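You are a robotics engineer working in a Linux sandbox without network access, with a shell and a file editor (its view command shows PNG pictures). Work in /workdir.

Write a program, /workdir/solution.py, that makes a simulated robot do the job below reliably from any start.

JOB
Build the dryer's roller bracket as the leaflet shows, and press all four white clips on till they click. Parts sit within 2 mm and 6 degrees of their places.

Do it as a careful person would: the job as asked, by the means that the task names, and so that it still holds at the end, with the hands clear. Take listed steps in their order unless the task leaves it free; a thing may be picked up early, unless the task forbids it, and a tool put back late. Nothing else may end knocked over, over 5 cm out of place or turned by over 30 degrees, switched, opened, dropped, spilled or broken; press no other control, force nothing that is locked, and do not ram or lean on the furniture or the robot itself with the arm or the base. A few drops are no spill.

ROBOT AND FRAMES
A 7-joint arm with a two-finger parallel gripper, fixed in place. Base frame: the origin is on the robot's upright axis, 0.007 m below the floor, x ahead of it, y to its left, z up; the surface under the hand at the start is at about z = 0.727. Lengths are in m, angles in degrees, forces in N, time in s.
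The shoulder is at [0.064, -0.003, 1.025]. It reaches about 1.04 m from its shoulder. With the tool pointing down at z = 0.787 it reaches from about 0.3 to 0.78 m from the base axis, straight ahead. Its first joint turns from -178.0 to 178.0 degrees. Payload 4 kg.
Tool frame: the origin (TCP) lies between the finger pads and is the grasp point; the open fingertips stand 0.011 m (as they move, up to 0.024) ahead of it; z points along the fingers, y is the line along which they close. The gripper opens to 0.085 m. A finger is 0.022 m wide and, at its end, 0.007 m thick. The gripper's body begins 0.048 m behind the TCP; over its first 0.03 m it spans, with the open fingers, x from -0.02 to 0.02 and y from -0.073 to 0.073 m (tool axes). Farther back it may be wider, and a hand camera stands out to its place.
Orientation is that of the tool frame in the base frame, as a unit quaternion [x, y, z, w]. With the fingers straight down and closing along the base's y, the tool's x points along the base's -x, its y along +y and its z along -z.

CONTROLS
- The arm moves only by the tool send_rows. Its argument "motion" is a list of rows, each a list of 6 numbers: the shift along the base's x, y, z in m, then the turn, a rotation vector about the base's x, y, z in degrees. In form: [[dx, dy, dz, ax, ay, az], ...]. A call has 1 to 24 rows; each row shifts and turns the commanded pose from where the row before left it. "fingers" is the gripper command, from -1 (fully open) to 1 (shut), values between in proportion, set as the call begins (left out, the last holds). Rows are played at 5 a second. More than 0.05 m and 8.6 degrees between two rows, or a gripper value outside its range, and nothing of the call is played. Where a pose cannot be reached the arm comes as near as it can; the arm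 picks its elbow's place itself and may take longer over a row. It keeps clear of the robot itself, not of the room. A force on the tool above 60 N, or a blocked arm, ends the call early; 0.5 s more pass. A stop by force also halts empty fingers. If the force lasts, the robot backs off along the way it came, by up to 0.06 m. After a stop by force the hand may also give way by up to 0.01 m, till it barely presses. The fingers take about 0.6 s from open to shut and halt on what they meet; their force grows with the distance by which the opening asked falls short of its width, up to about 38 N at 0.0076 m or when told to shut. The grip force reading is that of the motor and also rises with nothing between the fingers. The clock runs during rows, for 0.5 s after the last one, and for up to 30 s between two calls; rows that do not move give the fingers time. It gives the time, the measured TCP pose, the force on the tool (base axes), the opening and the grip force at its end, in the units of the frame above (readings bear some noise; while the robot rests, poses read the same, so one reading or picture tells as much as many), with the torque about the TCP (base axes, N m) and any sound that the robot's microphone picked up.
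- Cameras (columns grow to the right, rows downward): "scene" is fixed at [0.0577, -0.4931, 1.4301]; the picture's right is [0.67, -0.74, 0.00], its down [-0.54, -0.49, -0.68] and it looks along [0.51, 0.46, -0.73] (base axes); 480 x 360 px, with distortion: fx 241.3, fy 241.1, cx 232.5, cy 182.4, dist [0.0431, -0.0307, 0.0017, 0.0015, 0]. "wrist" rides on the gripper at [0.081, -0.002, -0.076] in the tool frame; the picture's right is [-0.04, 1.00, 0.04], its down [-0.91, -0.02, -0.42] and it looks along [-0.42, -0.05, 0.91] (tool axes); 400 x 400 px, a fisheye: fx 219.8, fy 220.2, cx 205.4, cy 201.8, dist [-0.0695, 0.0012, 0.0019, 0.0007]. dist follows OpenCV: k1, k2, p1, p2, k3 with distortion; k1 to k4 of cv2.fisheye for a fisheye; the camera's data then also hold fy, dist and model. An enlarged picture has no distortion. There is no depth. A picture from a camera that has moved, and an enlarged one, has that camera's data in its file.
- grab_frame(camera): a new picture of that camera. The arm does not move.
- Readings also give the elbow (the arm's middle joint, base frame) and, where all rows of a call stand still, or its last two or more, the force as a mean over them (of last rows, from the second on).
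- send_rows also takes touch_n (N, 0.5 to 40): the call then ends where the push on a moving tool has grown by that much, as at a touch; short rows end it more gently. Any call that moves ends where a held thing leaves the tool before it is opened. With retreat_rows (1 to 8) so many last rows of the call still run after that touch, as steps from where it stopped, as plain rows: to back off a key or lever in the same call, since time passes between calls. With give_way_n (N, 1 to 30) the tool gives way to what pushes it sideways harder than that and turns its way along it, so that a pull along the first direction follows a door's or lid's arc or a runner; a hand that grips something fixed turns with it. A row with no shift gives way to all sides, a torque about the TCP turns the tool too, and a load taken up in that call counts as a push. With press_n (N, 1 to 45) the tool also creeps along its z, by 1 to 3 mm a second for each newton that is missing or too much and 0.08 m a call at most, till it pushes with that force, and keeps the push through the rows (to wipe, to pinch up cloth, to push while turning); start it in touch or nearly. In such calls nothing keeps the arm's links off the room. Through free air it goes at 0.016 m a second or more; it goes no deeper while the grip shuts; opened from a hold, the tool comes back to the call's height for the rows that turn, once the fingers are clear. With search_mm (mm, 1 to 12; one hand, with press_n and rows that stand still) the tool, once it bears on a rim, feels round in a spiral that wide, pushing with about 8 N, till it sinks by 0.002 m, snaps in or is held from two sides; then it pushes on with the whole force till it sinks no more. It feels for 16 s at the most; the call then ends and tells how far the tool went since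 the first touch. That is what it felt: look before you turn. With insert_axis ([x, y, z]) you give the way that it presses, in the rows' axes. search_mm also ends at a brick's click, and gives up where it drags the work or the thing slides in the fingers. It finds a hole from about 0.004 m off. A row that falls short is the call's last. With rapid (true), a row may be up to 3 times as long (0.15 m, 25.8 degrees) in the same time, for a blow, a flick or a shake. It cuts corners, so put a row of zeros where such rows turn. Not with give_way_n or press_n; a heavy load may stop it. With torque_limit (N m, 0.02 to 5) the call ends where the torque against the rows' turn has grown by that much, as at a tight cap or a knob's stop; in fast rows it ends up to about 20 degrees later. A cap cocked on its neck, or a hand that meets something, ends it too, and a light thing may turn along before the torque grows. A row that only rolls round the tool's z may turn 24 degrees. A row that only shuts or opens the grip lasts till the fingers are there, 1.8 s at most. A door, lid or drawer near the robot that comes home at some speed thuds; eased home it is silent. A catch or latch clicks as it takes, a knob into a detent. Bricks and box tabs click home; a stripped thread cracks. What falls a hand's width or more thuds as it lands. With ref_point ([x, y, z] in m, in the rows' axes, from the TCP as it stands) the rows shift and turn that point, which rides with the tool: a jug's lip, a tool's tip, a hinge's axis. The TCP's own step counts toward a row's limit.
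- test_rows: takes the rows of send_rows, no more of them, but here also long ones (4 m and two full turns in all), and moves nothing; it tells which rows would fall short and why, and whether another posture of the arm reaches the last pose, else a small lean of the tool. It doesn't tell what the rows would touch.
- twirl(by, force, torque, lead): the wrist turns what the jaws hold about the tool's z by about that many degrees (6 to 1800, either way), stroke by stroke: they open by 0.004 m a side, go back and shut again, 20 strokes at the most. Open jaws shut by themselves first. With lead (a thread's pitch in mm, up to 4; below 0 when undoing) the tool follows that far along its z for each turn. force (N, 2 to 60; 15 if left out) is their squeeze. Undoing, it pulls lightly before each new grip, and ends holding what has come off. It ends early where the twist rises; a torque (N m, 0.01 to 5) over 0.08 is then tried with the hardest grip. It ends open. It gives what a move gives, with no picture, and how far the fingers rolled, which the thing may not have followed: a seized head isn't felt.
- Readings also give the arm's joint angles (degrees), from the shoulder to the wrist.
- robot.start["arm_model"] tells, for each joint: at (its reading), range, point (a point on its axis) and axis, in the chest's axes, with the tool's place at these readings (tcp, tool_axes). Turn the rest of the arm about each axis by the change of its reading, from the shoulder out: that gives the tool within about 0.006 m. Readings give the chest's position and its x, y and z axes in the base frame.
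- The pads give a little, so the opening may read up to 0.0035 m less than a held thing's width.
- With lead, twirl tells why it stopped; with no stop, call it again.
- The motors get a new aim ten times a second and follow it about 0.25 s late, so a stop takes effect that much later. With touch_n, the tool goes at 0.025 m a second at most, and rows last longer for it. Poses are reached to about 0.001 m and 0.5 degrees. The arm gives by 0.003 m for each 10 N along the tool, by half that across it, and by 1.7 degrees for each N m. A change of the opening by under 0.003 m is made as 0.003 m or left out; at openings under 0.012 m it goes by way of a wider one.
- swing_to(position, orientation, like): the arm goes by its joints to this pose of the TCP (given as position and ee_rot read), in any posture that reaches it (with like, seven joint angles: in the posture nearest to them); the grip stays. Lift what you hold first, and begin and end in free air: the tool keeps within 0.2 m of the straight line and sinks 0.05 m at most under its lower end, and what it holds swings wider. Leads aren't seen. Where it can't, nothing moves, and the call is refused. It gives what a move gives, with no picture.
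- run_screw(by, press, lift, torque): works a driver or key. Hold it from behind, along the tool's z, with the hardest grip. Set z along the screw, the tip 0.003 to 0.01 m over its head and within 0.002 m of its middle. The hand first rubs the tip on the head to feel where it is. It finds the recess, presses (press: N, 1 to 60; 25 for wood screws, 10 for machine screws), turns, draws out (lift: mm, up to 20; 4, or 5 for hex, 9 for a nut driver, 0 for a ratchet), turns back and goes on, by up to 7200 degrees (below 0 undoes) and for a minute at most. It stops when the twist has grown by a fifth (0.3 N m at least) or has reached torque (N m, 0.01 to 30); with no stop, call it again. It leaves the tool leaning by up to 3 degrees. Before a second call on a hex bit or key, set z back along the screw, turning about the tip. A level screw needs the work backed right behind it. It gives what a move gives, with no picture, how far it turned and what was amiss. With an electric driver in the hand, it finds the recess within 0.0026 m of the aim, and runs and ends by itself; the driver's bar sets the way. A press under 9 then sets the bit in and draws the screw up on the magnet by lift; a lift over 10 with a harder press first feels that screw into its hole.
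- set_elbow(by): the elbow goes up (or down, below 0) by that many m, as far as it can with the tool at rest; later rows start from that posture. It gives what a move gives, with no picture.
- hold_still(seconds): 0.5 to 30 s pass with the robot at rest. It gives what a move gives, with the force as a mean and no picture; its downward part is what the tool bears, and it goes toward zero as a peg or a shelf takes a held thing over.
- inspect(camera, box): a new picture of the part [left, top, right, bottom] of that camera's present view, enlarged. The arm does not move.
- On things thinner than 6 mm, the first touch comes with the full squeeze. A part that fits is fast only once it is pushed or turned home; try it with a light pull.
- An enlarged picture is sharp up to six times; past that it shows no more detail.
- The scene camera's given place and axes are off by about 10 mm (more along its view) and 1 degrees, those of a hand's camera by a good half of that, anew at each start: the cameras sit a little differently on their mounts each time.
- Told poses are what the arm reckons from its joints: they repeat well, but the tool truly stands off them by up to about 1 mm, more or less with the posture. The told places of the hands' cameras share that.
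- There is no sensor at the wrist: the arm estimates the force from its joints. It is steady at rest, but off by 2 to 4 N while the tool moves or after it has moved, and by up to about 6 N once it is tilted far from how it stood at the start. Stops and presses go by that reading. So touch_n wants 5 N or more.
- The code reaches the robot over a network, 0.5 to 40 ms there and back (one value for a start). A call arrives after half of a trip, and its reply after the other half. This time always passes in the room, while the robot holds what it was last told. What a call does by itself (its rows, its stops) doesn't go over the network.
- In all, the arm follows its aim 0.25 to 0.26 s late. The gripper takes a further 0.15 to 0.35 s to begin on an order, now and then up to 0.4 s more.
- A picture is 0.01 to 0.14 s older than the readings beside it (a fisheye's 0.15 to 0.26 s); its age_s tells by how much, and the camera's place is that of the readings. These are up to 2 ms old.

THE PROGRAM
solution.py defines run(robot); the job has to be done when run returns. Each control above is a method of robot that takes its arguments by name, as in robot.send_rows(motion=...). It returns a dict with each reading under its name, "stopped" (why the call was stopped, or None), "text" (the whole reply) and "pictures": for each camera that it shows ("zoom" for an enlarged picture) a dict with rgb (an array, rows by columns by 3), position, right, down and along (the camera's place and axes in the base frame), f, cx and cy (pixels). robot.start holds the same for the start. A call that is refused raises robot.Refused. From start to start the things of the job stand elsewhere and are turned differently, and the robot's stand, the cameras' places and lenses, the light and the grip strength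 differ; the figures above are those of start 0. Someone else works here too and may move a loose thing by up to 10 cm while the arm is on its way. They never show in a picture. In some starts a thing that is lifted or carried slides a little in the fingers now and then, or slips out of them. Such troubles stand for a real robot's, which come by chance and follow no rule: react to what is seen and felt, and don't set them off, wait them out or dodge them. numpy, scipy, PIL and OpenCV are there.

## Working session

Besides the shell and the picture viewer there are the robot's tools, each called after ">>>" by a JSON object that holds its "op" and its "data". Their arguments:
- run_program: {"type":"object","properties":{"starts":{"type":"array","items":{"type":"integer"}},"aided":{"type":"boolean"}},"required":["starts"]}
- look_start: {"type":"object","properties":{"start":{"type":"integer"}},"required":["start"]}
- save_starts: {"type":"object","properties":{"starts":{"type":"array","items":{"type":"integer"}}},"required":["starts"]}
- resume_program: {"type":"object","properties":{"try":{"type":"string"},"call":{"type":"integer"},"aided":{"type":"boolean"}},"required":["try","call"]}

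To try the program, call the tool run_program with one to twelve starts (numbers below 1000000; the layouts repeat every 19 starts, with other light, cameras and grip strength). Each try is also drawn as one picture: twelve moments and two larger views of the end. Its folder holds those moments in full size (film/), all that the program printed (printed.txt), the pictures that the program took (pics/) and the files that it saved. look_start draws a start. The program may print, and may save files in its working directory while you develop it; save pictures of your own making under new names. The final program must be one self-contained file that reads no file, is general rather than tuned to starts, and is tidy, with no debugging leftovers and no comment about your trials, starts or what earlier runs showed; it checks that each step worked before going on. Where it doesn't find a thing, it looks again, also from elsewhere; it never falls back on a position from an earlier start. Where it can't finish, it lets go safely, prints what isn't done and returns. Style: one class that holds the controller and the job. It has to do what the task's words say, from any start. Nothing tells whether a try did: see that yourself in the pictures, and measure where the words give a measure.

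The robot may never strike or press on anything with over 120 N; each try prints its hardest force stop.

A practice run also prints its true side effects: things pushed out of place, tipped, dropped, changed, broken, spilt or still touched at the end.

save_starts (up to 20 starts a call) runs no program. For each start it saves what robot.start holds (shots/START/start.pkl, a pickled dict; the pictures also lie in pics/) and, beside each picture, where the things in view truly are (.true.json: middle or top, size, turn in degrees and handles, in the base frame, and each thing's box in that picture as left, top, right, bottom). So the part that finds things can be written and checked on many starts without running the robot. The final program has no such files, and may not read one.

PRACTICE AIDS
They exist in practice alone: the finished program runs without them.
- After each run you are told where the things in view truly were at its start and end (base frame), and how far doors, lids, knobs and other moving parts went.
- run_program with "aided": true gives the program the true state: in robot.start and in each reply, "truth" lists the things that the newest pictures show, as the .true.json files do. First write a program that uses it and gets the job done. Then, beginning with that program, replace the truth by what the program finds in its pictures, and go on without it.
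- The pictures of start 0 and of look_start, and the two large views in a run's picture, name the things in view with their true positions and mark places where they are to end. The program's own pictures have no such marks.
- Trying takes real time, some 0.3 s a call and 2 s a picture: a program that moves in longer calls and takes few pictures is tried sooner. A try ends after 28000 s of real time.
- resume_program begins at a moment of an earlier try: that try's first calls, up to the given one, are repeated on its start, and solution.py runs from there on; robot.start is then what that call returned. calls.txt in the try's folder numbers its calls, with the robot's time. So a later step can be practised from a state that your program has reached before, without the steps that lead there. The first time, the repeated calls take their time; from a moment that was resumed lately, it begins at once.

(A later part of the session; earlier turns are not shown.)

View /workdir/v/m.png

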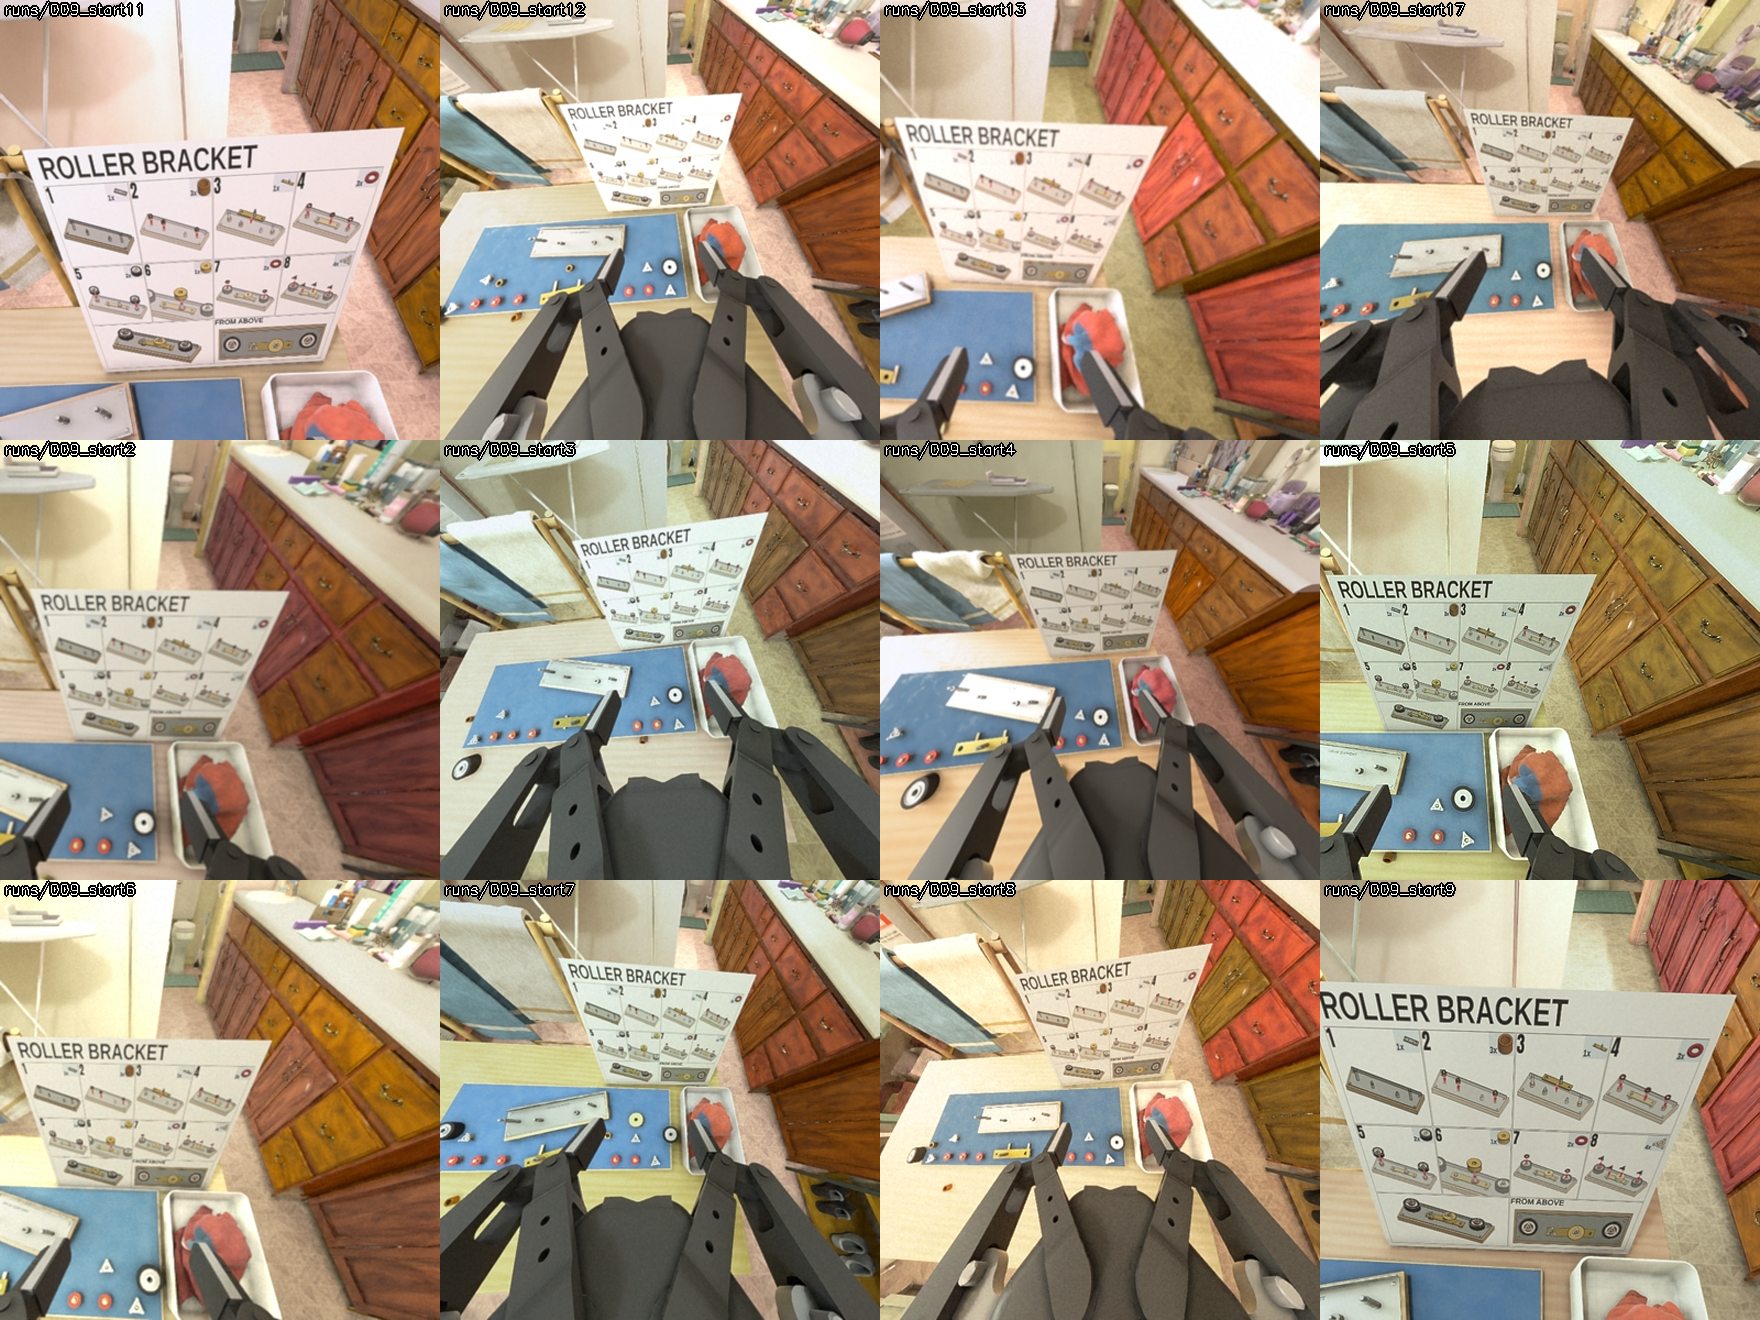

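```bash
cd /workdir && ls && wc -l src/*.py *.py && cat build.py dbg.py dev.py && cat src/a_head.py src/b_const.py src/c_geom.py
```

```text
M0.npy
build.py
cal0.py
cal1.py
dbg.py
dev.py
dim0.py
dim1.py
dim2.py
ex_base.py
lst.py
m0.npy
mont.py
pics
runs
shots
solution.py
src
start0
v
x_collect.py
   16 src/a_head.py
   19 src/b_const.py
  318 src/c_geom.py
   50 src/d_shapes.py
   22 src/e_detect.py
  176 src/f_ctrl.py
    8 build.py
   35 cal0.py
   15 cal1.py
   23 dbg.py
   15 dev.py
   17 dim0.py
   56 dim1.py
   44 dim2.py
   43 ex_base.py
    7 lst.py
    9 mont.py
  648 solution.py
   23 x_collect.py
 1544 total
"""python3 build.py [final | extra_file] : joins src/* into solution.py; lines ending in '# DEBUG' and dbg.py are left out of the final one"""
import glob,sys
src=''.join(open(f).read() for f in sorted(glob.glob('/workdir/src/[a-y]_*.py')))
if sys.argv[1:]==['final']:
    src=''.join(l for l in src.splitlines(True) if '# DEBUG' not in l)
else:
    src+='\n'+open('/workdir/dbg.py').read()+''.join(open(f).read() for f in sys.argv[1:])
compile(src,'solution.py','exec'); open('/workdir/solution.py','w').write(src); print(len(src.splitlines()),'lines')
import pickle, sys, time
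np.set_printoptions(precision=2, suppress=True, linewidth=220, legacy='1.25')
LOG = []; TXT = open('log.txt', 'w'); CALLS = [0]; TRUTH = [[]]
def _trace(self, *a):
    print(f"[{CALLS[0]} {self.reading['time']:.0f}s p{len(LOG)-1}]", *[round(x, 2) if isinstance(x, float) else x for x in a], file=TXT, flush=True)
BracketBuilder.trace = _trace
class Spy:
    def __init__(s, r): s.r = r; s.start = r.start; s.Refused = r.Refused; s.last = r.start; s.calls = open('moves.txt', 'w')
    def __getattr__(s, n):
        def f(**k):
            r = getattr(s.r, n)(**k); CALLS[0] += 1
            fr = sys._getframe(1); st = []
            while fr and len(st) < 5: st.append(fr.f_code.co_name); fr = fr.f_back
            if 'position' in r:
                s.last = r
                std = ('time','position','ee_rot','ft_force','wrist_torque','opening','gripper_force','joint','elbow','chest','mean force')
                print(CALLS[0], '<'.join(x for x in st if x not in ('send','move','run'))[:28], len(k.get('motion', [])), np.sum(k.get('motion', [[0]*6]), 0)[:3] * 1000, {a: b for a, b in k.items() if a not in ('motion','like','orientation','position')} or '', np.array(r['position']) * 1000, 'F', r['ft_force'], 'op', round(r['opening'] * 1000, 1), r['gripper_force'], np.round(r['joint angles']).astype(int), [l[:150] for l in r['text'].split('\n') if not l.startswith(std)] or '', file=s.calls, flush=True)
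            for c, p in r.get('pictures', {}).items():
                TRUTH[0] = r.get('truth') or []
                LOG.append(dict(tag=st[1], pic=p, reading={a: s.last[a] for a in ('position','ee_rot','opening')}, truth=r.get('truth'), call=CALLS[0], fits=[]))
            return r
        return f
def dump(**k): pickle.dump(dict(log=LOG, **k), open('log.pkl', 'wb'))
import pickle,glob,sys,os,time,json
import numpy as np,cv2
np.set_printoptions(precision=2,suppress=True,linewidth=200)
exec(compile(''.join(open(f).read() for f in sorted(glob.glob('/workdir/src/[a-y]_*.py'))),'/workdir/solution.py','exec'))
def draw(view,items,sz=600,text=''):
    k=sz/view.rgb.shape[1]; im=cv2.resize(view.rgb[...,::-1],(sz,sz),interpolation=cv2.INTER_CUBIC).copy()
    for shape,pose in items:
        p,_=outline(view,shape,pose)
        for u in project(view,carry(pose,p)): cv2.circle(im,tuple(np.round(((u+.5)*k-.5)*16).astype(int).tolist()),14,(255,0,255),-1,cv2.LINE_AA,4)
    cv2.putText(im,text,(4,14),0,.5,(0,0,0),3); cv2.putText(im,text,(4,14),0,.5,(255,255,255),1)
    return im
def grid(ims,cols,out='/workdir/v/m.png'):
    ims=list(ims)
    while len(ims)%cols: ims.append(ims[0]*0)
    cv2.imwrite(out,np.vstack([np.hstack(ims[i:i+cols]) for i in range(0,len(ims),cols)]))
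"""Builds the dryer's roller bracket as its leaflet shows.

The wrist camera is first calibrated against a washer. The parts are then found in
plan views of the table, measured from close by fitting their edges, measured once
more in the hand, lowered onto their posts and checked there.

Lengths are in mm and angles in degrees. Poses are 4 x 4 matrices.
"""
from types import SimpleNamespace

import cv2
import numpy as np
from scipy import ndimage
from scipy.optimize import least_squares
from scipy.spatial.transform import Rotation

UP = np.array([0.0, 0.0, 1.0])
STILL = [0.0] * 6
EDGE_STEP = 1.2  # the change of contrast per pixel that counts as half an edge

MAT_HEIGHT_GUESS = 735.0
TRAVEL_HEIGHT = 88.0  # of the fingertips above the mat
FULL_OPENING = 85.0
FINGER_HALF_WIDTH = 11.0
FINGERTIPS = ((0, 13, 26, 43, 58, 72, 85), (24.0, 24.1, 23.7, 21.9, 19.2, 15.5, 10.8))  # opening: reach

# The kit's measures, to be multiplied by the scale that calibration finds.
MAT_THICKNESS = 12.0
WASHER_PEG = 10.0

# Roll and lean of the hand, and where the washer then lies in the tool's frame.
CALIBRATION_VIEWS = (
    (0, 0, (50, 0, 150)), (0, 0, (0, 0, 80)), (-100, 0, (0, 0, 80)), (100, 0, (0, 0, 80)),
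    (1, 0, (80, 0, 80)), (0, 0, (30, 60, 80)), (0, 0, (30, -60, 80)), (0, 28, (0, 0, 90)),
    (0, -18, (0, 0, 85)))

# ---------------------------------------------------------------- geometry

def pose_at(point=(0, 0, 0), yaw=0.0, turn=(0, 0, 0)):
    """A pose at a point: yawed about z, then turned by a rotation vector."""
    pose = np.eye(4)
    pose[:3, :3] = (Rotation.from_rotvec(np.array(turn, float), degrees=True)
                    * Rotation.from_euler("z", yaw, degrees=True)).as_matrix()
    pose[:3, 3] = point
    return pose


def hand_pose(point, yaw, lean=0.0, offset=(0, 0, 0)):
    """The tool pose that has `point` at `offset` in the tool's frame.

    The camera is on the side that `yaw` points to; the fingers lean toward that side.
    """
    return (pose_at(point, yaw) @ pose_at(turn=(180, 0, 0)) @ pose_at(turn=(0, lean, 0))
            @ pose_at(-np.asarray(offset, float)))


def shifted(pose, shift):
    return pose_at(shift) @ pose


def carry(pose, points):
    """Points of the pose's frame, in the frame that the pose is given in."""
    return np.asarray(points, float) @ pose[:3, :3].T + pose[:3, 3]


def local(pose, points):
    """Points in the pose's own frame."""
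    return (np.asarray(points, float) - pose[:3, 3]) @ pose[:3, :3]


def turn_between(start, end):
    return Rotation.from_matrix(end[:3, :3] @ start[:3, :3].T).as_rotvec(degrees=True)


def heading(vector):
    return float(np.degrees(np.arctan2(vector[1], vector[0])))


def direction(yaw):
    return np.array([np.cos(np.radians(yaw)), np.sin(np.radians(yaw)), 0.0])


def tilt_of(pose):
    return float(np.degrees(np.arccos(np.clip(pose[2, 2], -1, 1))))


def wrap(angle, period=360.0):
    return (angle + period / 2) % period - period / 2


def norm(vectors):
    return np.linalg.norm(vectors, axis=-1)


def unit(vectors):
    return vectors / np.maximum(norm(vectors), 1e-9)[..., None]


def apart(first, second):
    """The level distance between two poses."""
    return float(norm(first[:2, 3] - second[:2, 3]))


# ---------------------------------------------------------------- pictures

def make_view(picture, mount):
    """A picture with its camera; `mount` corrects the camera's told pose."""
    told = pose_at(np.asarray(picture["position"]) * 1000)
    axes = np.column_stack([picture["right"], picture["down"], picture["along"]])
    told[:3, :3] = Rotation.from_matrix(axes).as_matrix()
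    fisheye = np.asarray(picture["dist"]) if picture.get("model") == "fisheye" else None
    return SimpleNamespace(
        rgb=np.asarray(picture["rgb"], np.uint8), told=told, pose=told @ mount, fisheye=fisheye,
        focal=np.array([picture["f"], picture.get("fy", picture["f"])]),
        centre=np.array([picture["cx"], picture["cy"]]), screens=[])


def project(view, points):
    seen = local(view.pose, points)
    flat = seen[..., :2] / np.maximum(seen[..., 2:], 1e-3)
    if view.fisheye is not None:
        angle = np.arctan(norm(flat))
        bent = angle * np.polyval(np.r_[view.fisheye[::-1], 1], angle ** 2)
        flat = unit(flat) * bent[..., None]
    return flat * view.focal + view.centre


def sample(image, pixels):
    pixels = np.clip(pixels, -1e4, 1e4).astype(np.float32)
    return cv2.remap(image, pixels[..., 0], pixels[..., 1], cv2.INTER_LINEAR,
                     borderMode=cv2.BORDER_REPLICATE)


def in_picture(view, pixels, margin=1):
    size = np.array(view.rgb.shape[1::-1])
    return np.all((pixels >= margin) & (pixels <= size - 1 - margin), axis=-1)


def make_plan(view, pose, half, pitch):
    """The picture laid on the xy plane of a pose, with `pitch` mm to a pixel."""
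    steps = np.arange(-int(half / pitch), int(half / pitch) + 1) * pitch
    xs, ys = np.meshgrid(steps, steps)
    points = carry(pose, np.dstack([xs, ys, np.zeros_like(xs)]))
    pixels = project(view, points)
    shrink = pitch * view.focal[0] / norm(pose[:3, 3] - view.pose[:3, 3])
    smooth = cv2.GaussianBlur(view.rgb.astype(np.float32), (0, 0), max(0.4 * shrink, 0.4))
    return SimpleNamespace(rgb=sample(smooth, pixels), valid=in_picture(view, pixels),
                           points=points, pitch=pitch, eye=view.pose[:3, 3])


def excess(rgb, more, less):
    """How far one colour channel exceeds another, from -1 to 1."""
    return (rgb[..., more] - rgb[..., less]) / (rgb[..., more] + rgb[..., less] + 20)


def is_blue(rgb):
    return excess(rgb, 2, 0) > 0.07


def is_red(rgb):
    return (excess(rgb, 0, 1) > 0.17) & (excess(rgb, 0, 1) > 1.2 * excess(rgb, 1, 2))


def blobs(plan, mask):
    """The patches of a mask, holes filled, each with the rectangle around it."""
    labels, count = ndimage.label(ndimage.binary_fill_holes(mask & plan.valid))
    found = []
    for index, window in enumerate(ndimage.find_objects(labels), 1):
        points = plan.points[window][labels[window] == index]
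        middle, size, yaw = cv2.minAreaRect(points[:, :2].astype(np.float32))
        found.append(SimpleNamespace(
            pose=pose_at((*middle, points[0, 2]), yaw + 90 * (size[1] > size[0])),
            length=max(size) + plan.pitch, width=min(size) + plan.pitch,
            area=len(points) * plan.pitch ** 2))
    return found


# ---------------------------------------------------------------- edge models

def make_shape(scale, rims=(), walls=(), lines=(), tubes=(), blocks=()):
    """The edges of a thing, and the solids that hide some of them.

    rims: level circles (x, y, radius, z); walls: upright cylinders (x, y, radius, z0, z1);
    lines: pairs of points; tubes: solids (x, y, bore, radius, z0, z1); blocks: corner pairs.
    """
    points, tangents = [np.zeros((0, 3))], [np.zeros((0, 3))]
    for x, y, radius, z in rims:
        angles = np.linspace(0, 2 * np.pi, int(16 + 2.5 * radius), endpoint=False)
        spokes = np.column_stack([np.cos(angles), np.sin(angles), 0 * angles])
        points.append(spokes * radius + (x, y, z))
        tangents.append(np.cross(UP, spokes))
    for start, end in np.array(lines, float):
        count = int(2 * np.sqrt(norm(end - start))) + 1
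        points.append(start + np.outer((np.arange(count) + 0.5) / count, end - start))
        tangents.append(np.tile(unit(end - start), (count, 1)))
    return SimpleNamespace(points=np.vstack(points) * scale, tangents=np.vstack(tangents),
                           walls=np.array(walls) * scale, tubes=np.array(tubes) * scale,
                           blocks=np.array(blocks) * scale)


def hidden(shape, points, eye):
    """Which points the shape's solids hide from the eye, all in the shape's frame."""
    skin = 0.15
    rays = eye - points + 1e-9
    hit = np.zeros(len(points), bool)
    for x, y, bore, radius, bottom, top in shape.tubes:
        span = (np.array([bottom + skin, top - skin]) - points[:, 2:]) / rays[:, 2:]
        enter, leave = np.clip(np.sort(span, axis=1), 0, 1).T
        start, way = points[:, :2] - (x, y), rays[:, :2]
        closest = np.clip(-np.sum(start * way, axis=1) / np.sum(way * way, axis=1), enter, leave)
        radii = [norm(start + way * at[:, None]) for at in (closest, enter, leave)]
        hit |= (leave > enter) & (radii[0] < radius - skin) & (np.maximum(*radii[1:]) > bore + skin)
    for low, high in shape.blocks:
        span = np.sort([(low + skin - points) / rays, (high - skin - points) / rays], axis=0)
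        hit |= np.maximum(span[0].max(axis=1), 0) < np.minimum(span[1].min(axis=1), 1)
    return hit


def outline(view, shape, pose):
    """Points and tangents, in the shape's frame, of the edges that a view shows."""
    eye = local(pose, view.pose[:3, 3])
    points, tangents = [shape.points], [shape.tangents]
    for x, y, radius, bottom, top in shape.walls:
        toward = eye[:2] - (x, y)
        if norm(toward) > radius + 0.2 * abs(eye[2]):
            spread = np.degrees(np.arccos(radius / norm(toward)))
            heights = np.linspace(bottom, top, int(np.sqrt(top - bottom) * 3) + 2)[1:-1]
            for side in (-spread, spread):
                foot = direction(heading(toward) + side) * radius + (x, y, 0)
                points.append(foot + np.outer(heights, UP))
                tangents.append(np.tile(UP, (len(heights), 1)))
    points, tangents = np.vstack(points), np.vstack(tangents)
    placed = carry(pose, points)
    shown = ~hidden(shape, points, eye) & in_picture(view, project(view, placed), 3)
    for screen, where in view.screens:
        shown &= ~hidden(screen, local(where, placed), local(where, view.pose[:3, 3]))
    return points[shown], tangents[shown]


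def contrast(rgb):
    """Colours in a space where a step means about the same in light and in shade."""
    red, green, blue = np.moveaxis(np.log(rgb.astype(np.float32) + 40) * 100, -1, 0)
    return np.dstack([(red + green + blue) / 3, red - green, (red + green) / 2 - blue])


def find_edges(view, image, pose, points, tangents, reach):
    """For each model point, the nearest clear edge across it within `reach` mm."""
    placed = carry(pose, points)
    pixels = project(view, placed)
    along = unit(project(view, carry(pose, points + 0.1 * tangents)) - pixels)
    across = along[:, ::-1] * (1, -1)
    per_mm = view.focal[0] / local(view.pose, placed)[:, 2]
    span = max(reach * np.median(per_mm), 2.5)
    steps = np.arange(-int(2 * span) - 2, int(2 * span) + 3) / 2
    ruler = pixels[:, None] + across[:, None] * steps[:, None]
    profile = np.mean([sample(image, ruler + along[:, None] * side) for side in (-3, -1, 1, 3)], axis=0)
    slope = norm(profile[:, 2:] - profile[:, :-2])
    before, here, after = slope[:, :-2], slope[:, 1:-1], slope[:, 2:]
    clear = here ** 2 / (here ** 2 + EDGE_STEP ** 2) * ((here >= before) & (here > after))
    merit = clear * here ** 0.3 * np.exp(-(steps[2:-2] / span) ** 2)
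    best = np.arange(len(points)), merit.argmax(axis=1)
    bend = np.minimum((before - 2 * here + after)[best], -1e-6)
    offset = steps[2:-2][best[1]] + np.clip((before - after)[best] / bend / 4, -0.25, 0.25)
    return SimpleNamespace(view=view, points=points, across=across, per_mm=per_mm, span=span,
                           pixels=pixels + across * offset[:, None], weight=clear[best])


def edge_errors(edges, pose, scale=1.0):
    """How many pixels the model's edges lie from the found ones."""
    shown = project(edges.view, carry(pose, edges.points * scale))
    return np.sum((shown - edges.pixels) * edges.across, axis=1)


def fit_shape(views, shape, pose, doubt, reaches=(2.0, 1.2, 0.7, 0.5)):
    """Moves a shape onto the edges in some views.

    `doubt` tells how far the pose may be off along and about its own axes. The
    result's score is the share of the shape's outline that was found in place.
    """
    images = [cv2.GaussianBlur(contrast(view.rgb), (0, 0), 0.9) for view in views]
    doubt, state, found = np.asarray(doubt, float), np.zeros(6), []

    def placed(values):
        return pose @ pose_at(values[:3] * doubt[:3], turn=values[3:] * doubt[3:])

    def errors(values):
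        where = placed(values)
        return np.concatenate([edge_errors(edges, where) for edges in found])

    for reach in reaches:
        outlines = [outline(view, shape, placed(state)) for view in views]
        found = [find_edges(view, image, placed(state), *seen, reach)
                 for view, image, seen in zip(views, images, outlines) if len(seen[0]) > 8]
        if not found:
            return SimpleNamespace(pose=pose, score=0.0, edges=[])
        weight = np.concatenate([edges.weight for edges in found])
        slack = np.concatenate([np.full(len(edges.points), edges.span / 3) for edges in found])
        now = errors(state)
        slopes = np.column_stack([(errors(state + step) - now) / 0.01 for step in np.eye(6) * 0.01])
        change = np.zeros(6)
        for _ in range(4):
            trust = slopes.T * (0.2 * weight / (1 + ((now + slopes @ change) / slack) ** 2) ** 2)
            change = -np.linalg.solve(trust @ slopes + np.eye(6), trust @ now + state)
        state = state + change
    near = np.concatenate([np.maximum(0.3 * edges.per_mm, 1.2) for edges in found])
    score = np.mean(weight * np.exp(-(errors(state) / near) ** 4))
    return SimpleNamespace(pose=placed(state), score=float(score), edges=found)


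def edge_field(plan):
    """Each pixel's edge as a vector at twice its angle, of length 0 to 1."""
    image = cv2.GaussianBlur(contrast(plan.rgb), (0, 0), 0.8)
    down, right = np.gradient(image, axis=(0, 1))
    field = np.dstack([np.sum(right ** 2 - down ** 2, axis=2), np.sum(2 * right * down, axis=2)])
    field /= (norm(field) + (1.5 * EDGE_STEP) ** 2)[..., None]
    return (field * ndimage.binary_erosion(plan.valid, iterations=2)[..., None]).astype(np.float32)


def match_edges(field, points, tangents):
    """How well edges at `points` (pixels from the middle) match at each place of a field."""
    cells = np.round(points[:, :2]).astype(int)
    half = np.abs(cells).max(axis=0)
    angle = 2 * np.arctan2(tangents[:, 0], -tangents[:, 1])
    stamp = np.zeros((2 * half[1] + 1, 2 * half[0] + 1, 2), np.float32)
    np.add.at(stamp, tuple((cells + half).T[::-1]), np.column_stack([np.cos(angle), np.sin(angle)]))
    return sum(cv2.filter2D(field[..., k], -1, stamp[..., k], borderType=cv2.BORDER_CONSTANT)
               for k in (0, 1)) / len(points)


def search_shape(view, shape, poses, radius, pitch):
    """Slides each pose level by up to `radius` to its best match; the best come first."""
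    middle = carry(poses[0], shape.points).mean(axis=0)
    size = norm(carry(poses[0], shape.points) - middle).max()
    plan = make_plan(view, pose_at(middle), radius + 1.3 * size, pitch)
    field = edge_field(plan)
    allowed = norm(plan.points - middle) <= radius

    def laid(points):
        rays = points - plan.eye
        return plan.eye + rays * (middle[2] - plan.eye[2]) / rays[:, 2:]

    found = []
    for pose in poses:
        points, tangents = outline(view, shape, pose)
        if len(points) > 8:
            flat = laid(carry(pose, points))
            scores = match_edges(field, (flat - middle) / pitch,
                                 laid(carry(pose, points + 0.1 * tangents)) - flat) * allowed
            best = np.unravel_index(scores.argmax(), scores.shape)
            found.append(SimpleNamespace(pose=shifted(pose, plan.points[best] - middle),
                                         score=float(scores[best])))
    return sorted(found, key=lambda match: -match.score)
```

```bash
cd /workdir && cat src/d_shapes.py src/e_detect.py src/f_ctrl.py x_collect.py
```

```text
# ---------------------------------------------------------------- the kit

def rectangle(half_length, near, far, z):
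    corners = [(-half_length, near, z), (half_length, near, z), (half_length, far, z), (-half_length, far, z)]
    return [(corners[k - 1], corners[k]) for k in range(4)]


def stepped_post(x, y, foot, shoulder, radius=5.95, tip=4.15):
    top = shoulder + 9.2
    return dict(rims=[(x, y, radius, foot), (x, y, radius, shoulder), (x, y, tip, shoulder), (x, y, tip - 1, top)],
                walls=[(x, y, radius, foot, shoulder), (x, y, tip, shoulder, top - 1.8)],
                tubes=[(x, y, -1, radius, 0, shoulder), (x, y, -1, tip, 0, top - 1)])


def joined(*pieces):
    return {key: [item for piece in pieces for item in piece.get(key, ())]
            for key in ("rims", "walls", "lines", "tubes", "blocks")}


def make_kit(scale):
    """The edge models of the bracket and its parts, each standing on z = 0."""
    corners = [14 * direction(90 + 120 * k) for k in range(3)]
    drawings = dict(
        bracket=joined(
            stepped_post(-122, 0, 20.6, 60.6), stepped_post(122, 0, 20.6, 60.6),
            stepped_post(-52, -12, 20.6, 36.8), stepped_post(62, -12, 20.6, 32.9, 7.95, 2.95),
            dict(rims=[(x, y, 3.9, 22) for x in (-149, 149) for y in (-36, 33)],
                 lines=rectangle(164.85, -54.8, 54.8, 16.9) + rectangle(157.8, -44.7, 43.2, 20.6)
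                 + [((-157.8, 43.2, 35), (157.8, 43.2, 35))],
                 blocks=[((-158, 43.2, 0), (158, 45.5, 35))])),
        arm=joined(
            stepped_post(0, 0, 3.5, 26.8),
            dict(rims=[(-72, 0, 6.5, 3.5), (42, 0, 4, 3.5)],
                 lines=list(np.array(rectangle(70, -14, 14, 3.5)) - (17, 0, 0)),
                 blocks=[((-87, -14, 0), (53, 14, 3.5))])),
        bushing=dict(rims=[(0, 0, 10.45, 11.7), (0, 0, 7.1, 12), (0, 0, 10.45, 0.3)],
                     walls=[(0, 0, 10.45, 0, 12)], tubes=[(0, 0, 6.3, 10.45, 0.3, 11.7)]),
        washer=dict(rims=[(0, 0, 13.5, 2), (0, 0, 6.4, 1.9), (0, 0, 13.5, 0.3)],
                    tubes=[(0, 0, 6.4, 13.6, 0.2, 2.1)]),
        roller=dict(rims=[(0, 0, 28.9, 20.5), (0, 0, 20.9, 22), (0, 0, 11, 22), (0, 0, 6.3, 21.3), (0, 0, 28.9, 1.4)],
                    walls=[(0, 0, 28.9, 1.4, 20.5)], tubes=[(0, 0, 6.3, 28.9, 1.4, 20.5)]),
        pulley=dict(rims=[(0, 0, 24.3, 19.7), (0, 0, 6.25, 19.4), (0, 0, 24.3, 1.9)],
                    walls=[(0, 0, 21.3, 2, 18)], tubes=[(0, 0, 6.25, 21.3, 0, 19), (0, 0, 7, 24.3, 18, 19.7)]),
        clip=dict(rims=[(x, y, 2.78, 6) for x, y, _ in corners] + [(0, 0, 8.5, 5.6), (0, 0, 4.4, 5.3)],
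                  lines=[[corners[k - 1] * share + corners[k - 2] * (1 - share) - corners[k] * 0.15 + 3 * UP
                          for share in (0.15, 0.85)] for k in range(3)],
                  tubes=[(0, 0, 4.4, 8.5, 0, 5.3)] + [(x, y, -1, 2.78, 0, 6) for x, y, _ in corners]))
    return {kind: make_shape(scale, **drawing) for kind, drawing in drawings.items()}


# ---------------------------------------------------------------- finding things

def depth_in(mat, points):
    """How far inside the mat's rim some points lie."""
    return np.min((mat.length / 2, mat.width / 2) - np.abs(local(mat.pose, points)[..., :2]), axis=-1)


def washer_edges(view, point, scale):
    """The edges, at scale 1, of the washer nearest a point; None if there is none."""
    plan = make_plan(view, pose_at(point), 60, 0.5)
    reds = [blob for blob in blobs(plan, is_red(plan.rgb)) if 19 < blob.width <= blob.length < 38]
    if not reds:
        return None
    red = min(reds, key=lambda blob: norm(blob.pose[:3, 3] - point))
    guess = plan.eye + (red.pose[:3, 3] - plan.eye) * 27.4 * scale / red.width - UP
    fit = fit_shape([view], make_kit(scale)["washer"], pose_at(guess), (5, 5, 8, 0, 0, 0))
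    if fit.score < 0.6:
        return None
    fit.edges[0].points = fit.edges[0].points / scale
    return fit.edges[0]


# ---------------------------------------------------------------- the job

class BracketBuilder:
    """Drives the arm and builds the bracket."""

    def __init__(self, robot):
        self.robot = robot
        self.reading = self.hand = None
        self.note(robot.start)
        self.mount = np.eye(4)
        self.lens = make_view(robot.start["pictures"]["wrist"], self.mount)
        self.camera = np.linalg.inv(self.hand) @ self.lens.told
        model = robot.start["arm_model"]
        joints = np.array(model["point"]) * 1000
        self.shoulder = np.array(robot.start["chest position"]) * 1000 + (*joints[0, :2], joints[1, 2])
        self.arm_length = norm(joints[3] - joints[1]) + norm(joints[5] - joints[3])
        self.hand_length = norm(np.array(model["tcp"]) * 1000 - joints[5])
        self.scale = 1.0
        self.kit = make_kit(self.scale)
        self.mat = SimpleNamespace(pose=pose_at(MAT_HEIGHT_GUESS * UP), length=0.0, width=0.0)

    # ------------------------------------------------------------ moving

    def note(self, reply):
        self.reading = reply
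        self.hand = pose_at(np.array(reply["position"]) * 1000)
        self.hand[:3, :3] = Rotation.from_quat(reply["ee_rot"]).as_matrix()
        return reply

    @property
    def opening(self):
        return self.reading["opening"] * 1000

    @property
    def level(self):
        return self.mat.pose[2, 3]

    def bearing(self, point):
        return heading(point - self.shoulder)

    def slack(self, hand):
        """How much farther the arm could stretch at this pose."""
        return self.arm_length - norm(carry(hand, -self.hand_length * UP) - self.shoulder)

    def send(self, rows, opening=None, **options):
        """Plays rows of shifts and turns; tells whether they ran to their end."""
        if opening is not None:
            options["fingers"] = float(np.clip(1 - 2 * opening / FULL_OPENING, -1, 1))
        rows = np.array(rows, float) / (1000, 1000, 1000, 1, 1, 1)
        for first in range(0, len(rows), 24):
            if self.note(self.robot.send_rows(motion=rows[first:first + 24].tolist(), **options))["stopped"]:
                return False
        return True

    def rows_between(self, start, goal, pace):
        """Rows along a straight line that never wind the wrist through its stop."""
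        ends = []
        for pose in (start, goal):
            bearing = self.bearing(pose[:3, 3])
            ends.append(bearing + wrap(heading(pose[:3, 1]) + 90 - bearing))
        roll = ends[1] - ends[0]
        lean = turn_between(start, pose_at(yaw=-roll) @ goal)
        shift = goal[:3, 3] - start[:3, 3]
        count = int(max(norm(shift) / pace, (abs(roll) + norm(lean)) / 8.4)) + 1
        turns = [pose_at(yaw=roll * share) @ pose_at(turn=lean * share) for share in np.linspace(0, 1, count + 1)]
        return [np.r_[shift / count, turn_between(a, b)] for a, b in zip(turns, turns[1:])]

    def move(self, *goals, pace=35.0, rest=1, **options):
        rows = [row for start, goal in zip((self.hand,) + goals, goals)
                for row in self.rows_between(start, goal, pace)]
        return self.send(rows + [STILL] * rest, **options)

    def raised(self, hand):
        """The pose lifted, if need be, till the fingers pass over everything on the mat."""
        lowest = carry(hand, [(side, 0, 24) for side in (-FINGER_HALF_WIDTH, FINGER_HALF_WIDTH)])[:, 2].min()
        return shifted(hand, max(self.level + TRAVEL_HEIGHT - lowest, 0) * UP)

    def travel(self, goal, **options):
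        """Goes up, across and down to a pose."""
        stops = [self.raised(pose) for pose in (self.hand, goal) if self.raised(pose)[2, 3] > pose[2, 3] + 3]
        self.move(*stops, goal, rest=2, **options)
        if norm(goal[:3, 3] - self.hand[:3, 3]) > 3 and not self.move(goal, rest=2):
            raise RuntimeError("the arm is blocked: " + self.reading["stopped"])

    def swing(self, goal):
        """Goes to a pose in free air with the elbow up and the wrist unwound."""
        bearing = self.bearing(goal[:3, 3])
        like = [bearing, 30, 0, 80, 0, 60, wrap(heading(goal[:3, 1]) + 90 - bearing)]
        self.note(self.robot.swing_to(position=(goal[:3, 3] / 1000).tolist(), like=like,
                                      orientation=Rotation.from_matrix(goal[:3, :3]).as_quat().tolist()))
        self.send([STILL])

    # ------------------------------------------------------------ looking

    def above(self, point, distance, yaw, lean):
        """The tool pose that has the camera straight above a point."""
        return hand_pose(point + distance * UP, yaw, lean, (self.camera @ self.mount)[:3, 3])

    def wide_view(self):
        return make_view(self.robot.grab_frame(camera="wrist")["pictures"]["wrist"], self.mount)

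    def close_view(self, point, radius):
        """An enlarged picture of what lies within `radius` of a point."""
        self.lens.pose = self.hand @ self.camera @ self.mount
        size = np.array(self.lens.rgb.shape[1::-1])
        half = int(np.clip(self.lens.focal[0] * np.arctan2(radius, norm(point - self.lens.pose[:3, 3])), 33, 150))
        left, top = np.clip(project(self.lens, point) - half, 0, size - 2 * half).astype(int).tolist()
        reply = self.robot.inspect(camera="wrist", box=[left, top, left + 2 * half, top + 2 * half])
        return make_view(reply["pictures"]["zoom"], self.mount)

    def overview(self, bearing):
        """A wide picture of the table from high up, and its plan."""
        spot = np.r_[self.shoulder[:2], self.level] + 560 * direction(bearing)
        self.swing(self.above(spot, 440, bearing, 18))
        view = self.wide_view()
        return view, make_plan(view, pose_at(spot), 640, 2.0)

    def find_mat(self):
        """Finds the blue mat; returns the places of the red patches on it."""
        self.move(shifted(self.hand, max(self.level + 330 - self.hand[2, 3], 0) * UP), opening=FULL_OPENING)
        bearings = [0, -55, 55, -110, 110]
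        for _ in range(8):
            if not bearings:
                break
            bearing = bearings.pop(0)
            view, plan = self.overview(bearing)
            reds = [blob.pose[:3, 3] for blob in blobs(plan, is_red(plan.rgb)) if 16 < blob.width <= blob.length < 42]
            for mat in sorted(blobs(plan, ndimage.binary_opening(is_blue(plan.rgb), iterations=2)),
                              key=lambda blob: -blob.area)[:3]:
                washers = [red for red in reds if depth_in(mat, red) > 0]
                if mat.area < 50000 or not washers:
                    continue
                if abs(self.bearing(mat.pose[:3, 3]) - bearing) < 9:
                    self.mat = mat
                    return washers
                bearings.insert(0, self.bearing(mat.pose[:3, 3]))
                break
        raise RuntimeError("the mat with the parts was not found")

    def calibrate(self, washer):
        """Finds the camera's mount, the mat's height and the kit's scale from views of a washer."""
        bearing = self.bearing(washer)
        start = np.r_[np.zeros(6), washer + WASHER_PEG * UP, 0.97]
        doubt = np.array([8, 8, 10, 0.8, 0.8, 0.8, 50, 50, 12, 0.04])
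        state, sightings = start, []

        def errors(values):
            parts = [(values - start) / doubt]
            for edges in sightings:
                edges.view.pose = edges.view.told @ pose_at(values[:3], turn=values[3:6])
                parts.append(edges.weight * edge_errors(edges, pose_at(values[6:9]), values[9]) / edges.per_mm)
            return np.concatenate(parts)

        for roll, lean, offset in CALIBRATION_VIEWS:
            goal = hand_pose(state[6:9], bearing + roll, lean, offset)
            if roll:
                self.swing(goal)
            else:
                self.move(goal, rest=2)
            edges = washer_edges(self.close_view(state[6:9], 24 if len(sightings) > 3 else 42), state[6:9], state[9])
            if edges is not None:
                sightings.append(edges)
                state = least_squares(errors, state, x_scale=doubt, loss="soft_l1", f_scale=0.3).x
                self.mount = pose_at(state[:3], turn=state[3:6])
            elif not sightings:
                return False
        self.trace("calibration", state, len(sightings), np.std(errors(state)[10:]))  # DEBUG
        if len(sightings) < len(CALIBRATION_VIEWS) - 1 or np.std(errors(state)[10:]) > 0.6:
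            self.mount = np.eye(4)
            return False
        self.scale = float(state[9])
        self.kit = make_kit(self.scale)
        self.mat.pose[2, 3] = state[8] - WASHER_PEG * self.scale
        return True

def run(robot):
    b = BracketBuilder(Spy(robot))
    try:
        w = b.find_mat(); b.trace(b.mat.pose[:3, 3], b.mat.length, b.mat.width, len(w))
        w.sort(key=lambda p: norm(p - b.mat.pose[:3, 3]))
        ok = b.calibrate(w[0])
        t = [x for x in robot.start['truth'] if 'bracket' in x['name']][0]
        print(ok, 'scale', round(b.scale * 330, 1), t['size'][0], 'level', round(b.level, 1), t['foot_top_z'][0])
        b.travel(b.raised(b.hand))
        m = b.mat.pose
        if (m[:3, 3] - b.shoulder) @ m[:3, 1] < 0: m = m @ pose_at(yaw=180)
        b.mat.pose = m; yaw = heading(m[:3, 1])
        for y, xs in ((-170, (-400, -200, 0, 200, 380)), (30, (300, 100, -100, -300))):
            for x in xs:
                p = carry(m, (x, y, 0)); b.travel(b.above(p, 330, yaw, 10)); b.close_view(p, 140)
        b.overview(b.bearing(m[:3, 3]))
        p = carry(m, (330, 250, 130)); b.travel(b.above(carry(m, (320, -20, 0)), 380, yaw, 45)); b.close_view(p, 215)
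        for t in robot.start['truth']:
            if t['tilt'] or t['name'].split()[-1] in ('pulley', 'bushing'):
                p = np.array(t['centre']) * 1000; y = b.bearing(p)
                b.travel(b.above(p, 190, y, 15)); b.close_view(p, 45); LOG[-1]['thing'] = t
                b.travel(hand_pose(p, y + 20, 18 if norm(p[:2]-(60,0)) > 700 else 0, (0, 0, 65))); b.close_view(p, 36); LOG[-1]['thing'] = t
    finally: dump(mount=b.mount, mat=b.mat, scale=b.scale, truth=robot.start['truth'])
```

View /workdir/start0/pics/000_scene.png

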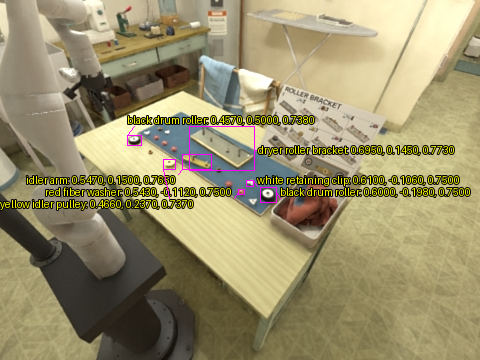

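```bash
cd /workdir && cat mont.py && ls runs runs/009_start5 && python3 - <<'E'
import pickle
L=pickle.load(open('runs/009_start5/log.pkl','rb'))
for i,e in enumerate(L['log']): print(i,e['tag'],e.get('thing',{}).get('name'))
print(L['truth'][0]); print(L['truth'][1]);print(L['mat'])
E
```

```text
import pickle,sys,cv2,numpy as np
d=pickle.load(open(sys.argv[1]+'/log.pkl','rb'))['log']
idx=eval(sys.argv[2]); cols=int(sys.argv[3]); sz=int(sys.argv[4])
ims=[]
for i in idx:
    im=cv2.resize(d[i]['pic']['rgb'][...,::-1],(sz,sz),interpolation=cv2.INTER_CUBIC).copy()
    cv2.putText(im,f"{i} {d[i]['tag']}",(4,14),0,.5,(255,0,255),1); ims.append(im)
while len(ims)%cols: ims.append(ims[0]*0)
cv2.imwrite(sys.argv[5] if len(sys.argv)>5 else 'v/m.png',np.vstack([np.hstack(ims[i:i+cols]) for i in range(0,len(ims),cols)]))
runs:
002_start0
004_start0
005_start0
006_start0
007_start0
008_start1
009_start11
009_start12
009_start13
009_start17
009_start2
009_start3
009_start4
009_start5
009_start6
009_start7
009_start8
009_start9

runs/009_start5:
calls.txt
film
film.png
log.pkl
log.txt
moves.txt
pics
printed.txt
solution.py
0 overview None
1 overview None
2 calibrate None
3 calibrate None
4 calibrate None
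5 calibrate None
6 calibrate None
7 calibrate None
8 calibrate None
9 calibrate None
10 calibrate None
11 run None
12 run None
13 run None
14 run None
15 run None
16 run None
17 run None
18 run None
19 run None
20 overview None
21 run None
22 run bronze bushing
23 run bronze bushing
24 run black drum roller
25 run black drum roller
26 run bronze bushing
27 run bronze bushing
28 run bronze bushing
29 run bronze bushing
30 run yellow idler pulley
31 run yellow idler pulley
{'name': 'dryer roller bracket', 'centre': [0.765, 0.102, 0.771], 'size': [0.328, 0.109, 0.069], 'yaw': -102.0, 'tilt': 0, 'foot_top_z': [0.737, 0.806]}
{'name': 'bronze bushing', 'centre': [0.668, 0.31, 0.742], 'size': [0.021, 0.021, 0.012], 'yaw': -163.0, 'tilt': 0, 'foot_top_z': [0.737, 0.748]}
namespace(pose=array([[-6.56024374e-02,  9.97845840e-01,  0.00000000e+00,
         7.12905396e+02],
       [-9.97845840e-01, -6.56024374e-02,  0.00000000e+00,
         1.33298065e+02],
       [ 0.00000000e+00,  0.00000000e+00,  1.00000000e+00,
         7.37428764e+02],
       [ 0.00000000e+00,  0.00000000e+00,  0.00000000e+00,
         1.00000000e+00]]), length=792.7635498046875, width=290.7745666503906, area=182176.0)
```

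```bash
cd /workdir && python3 mont.py runs/009_start5 "[19,18,17,16,20,11,12,13,14,15]" 5 380
```

```text
(no output)
```

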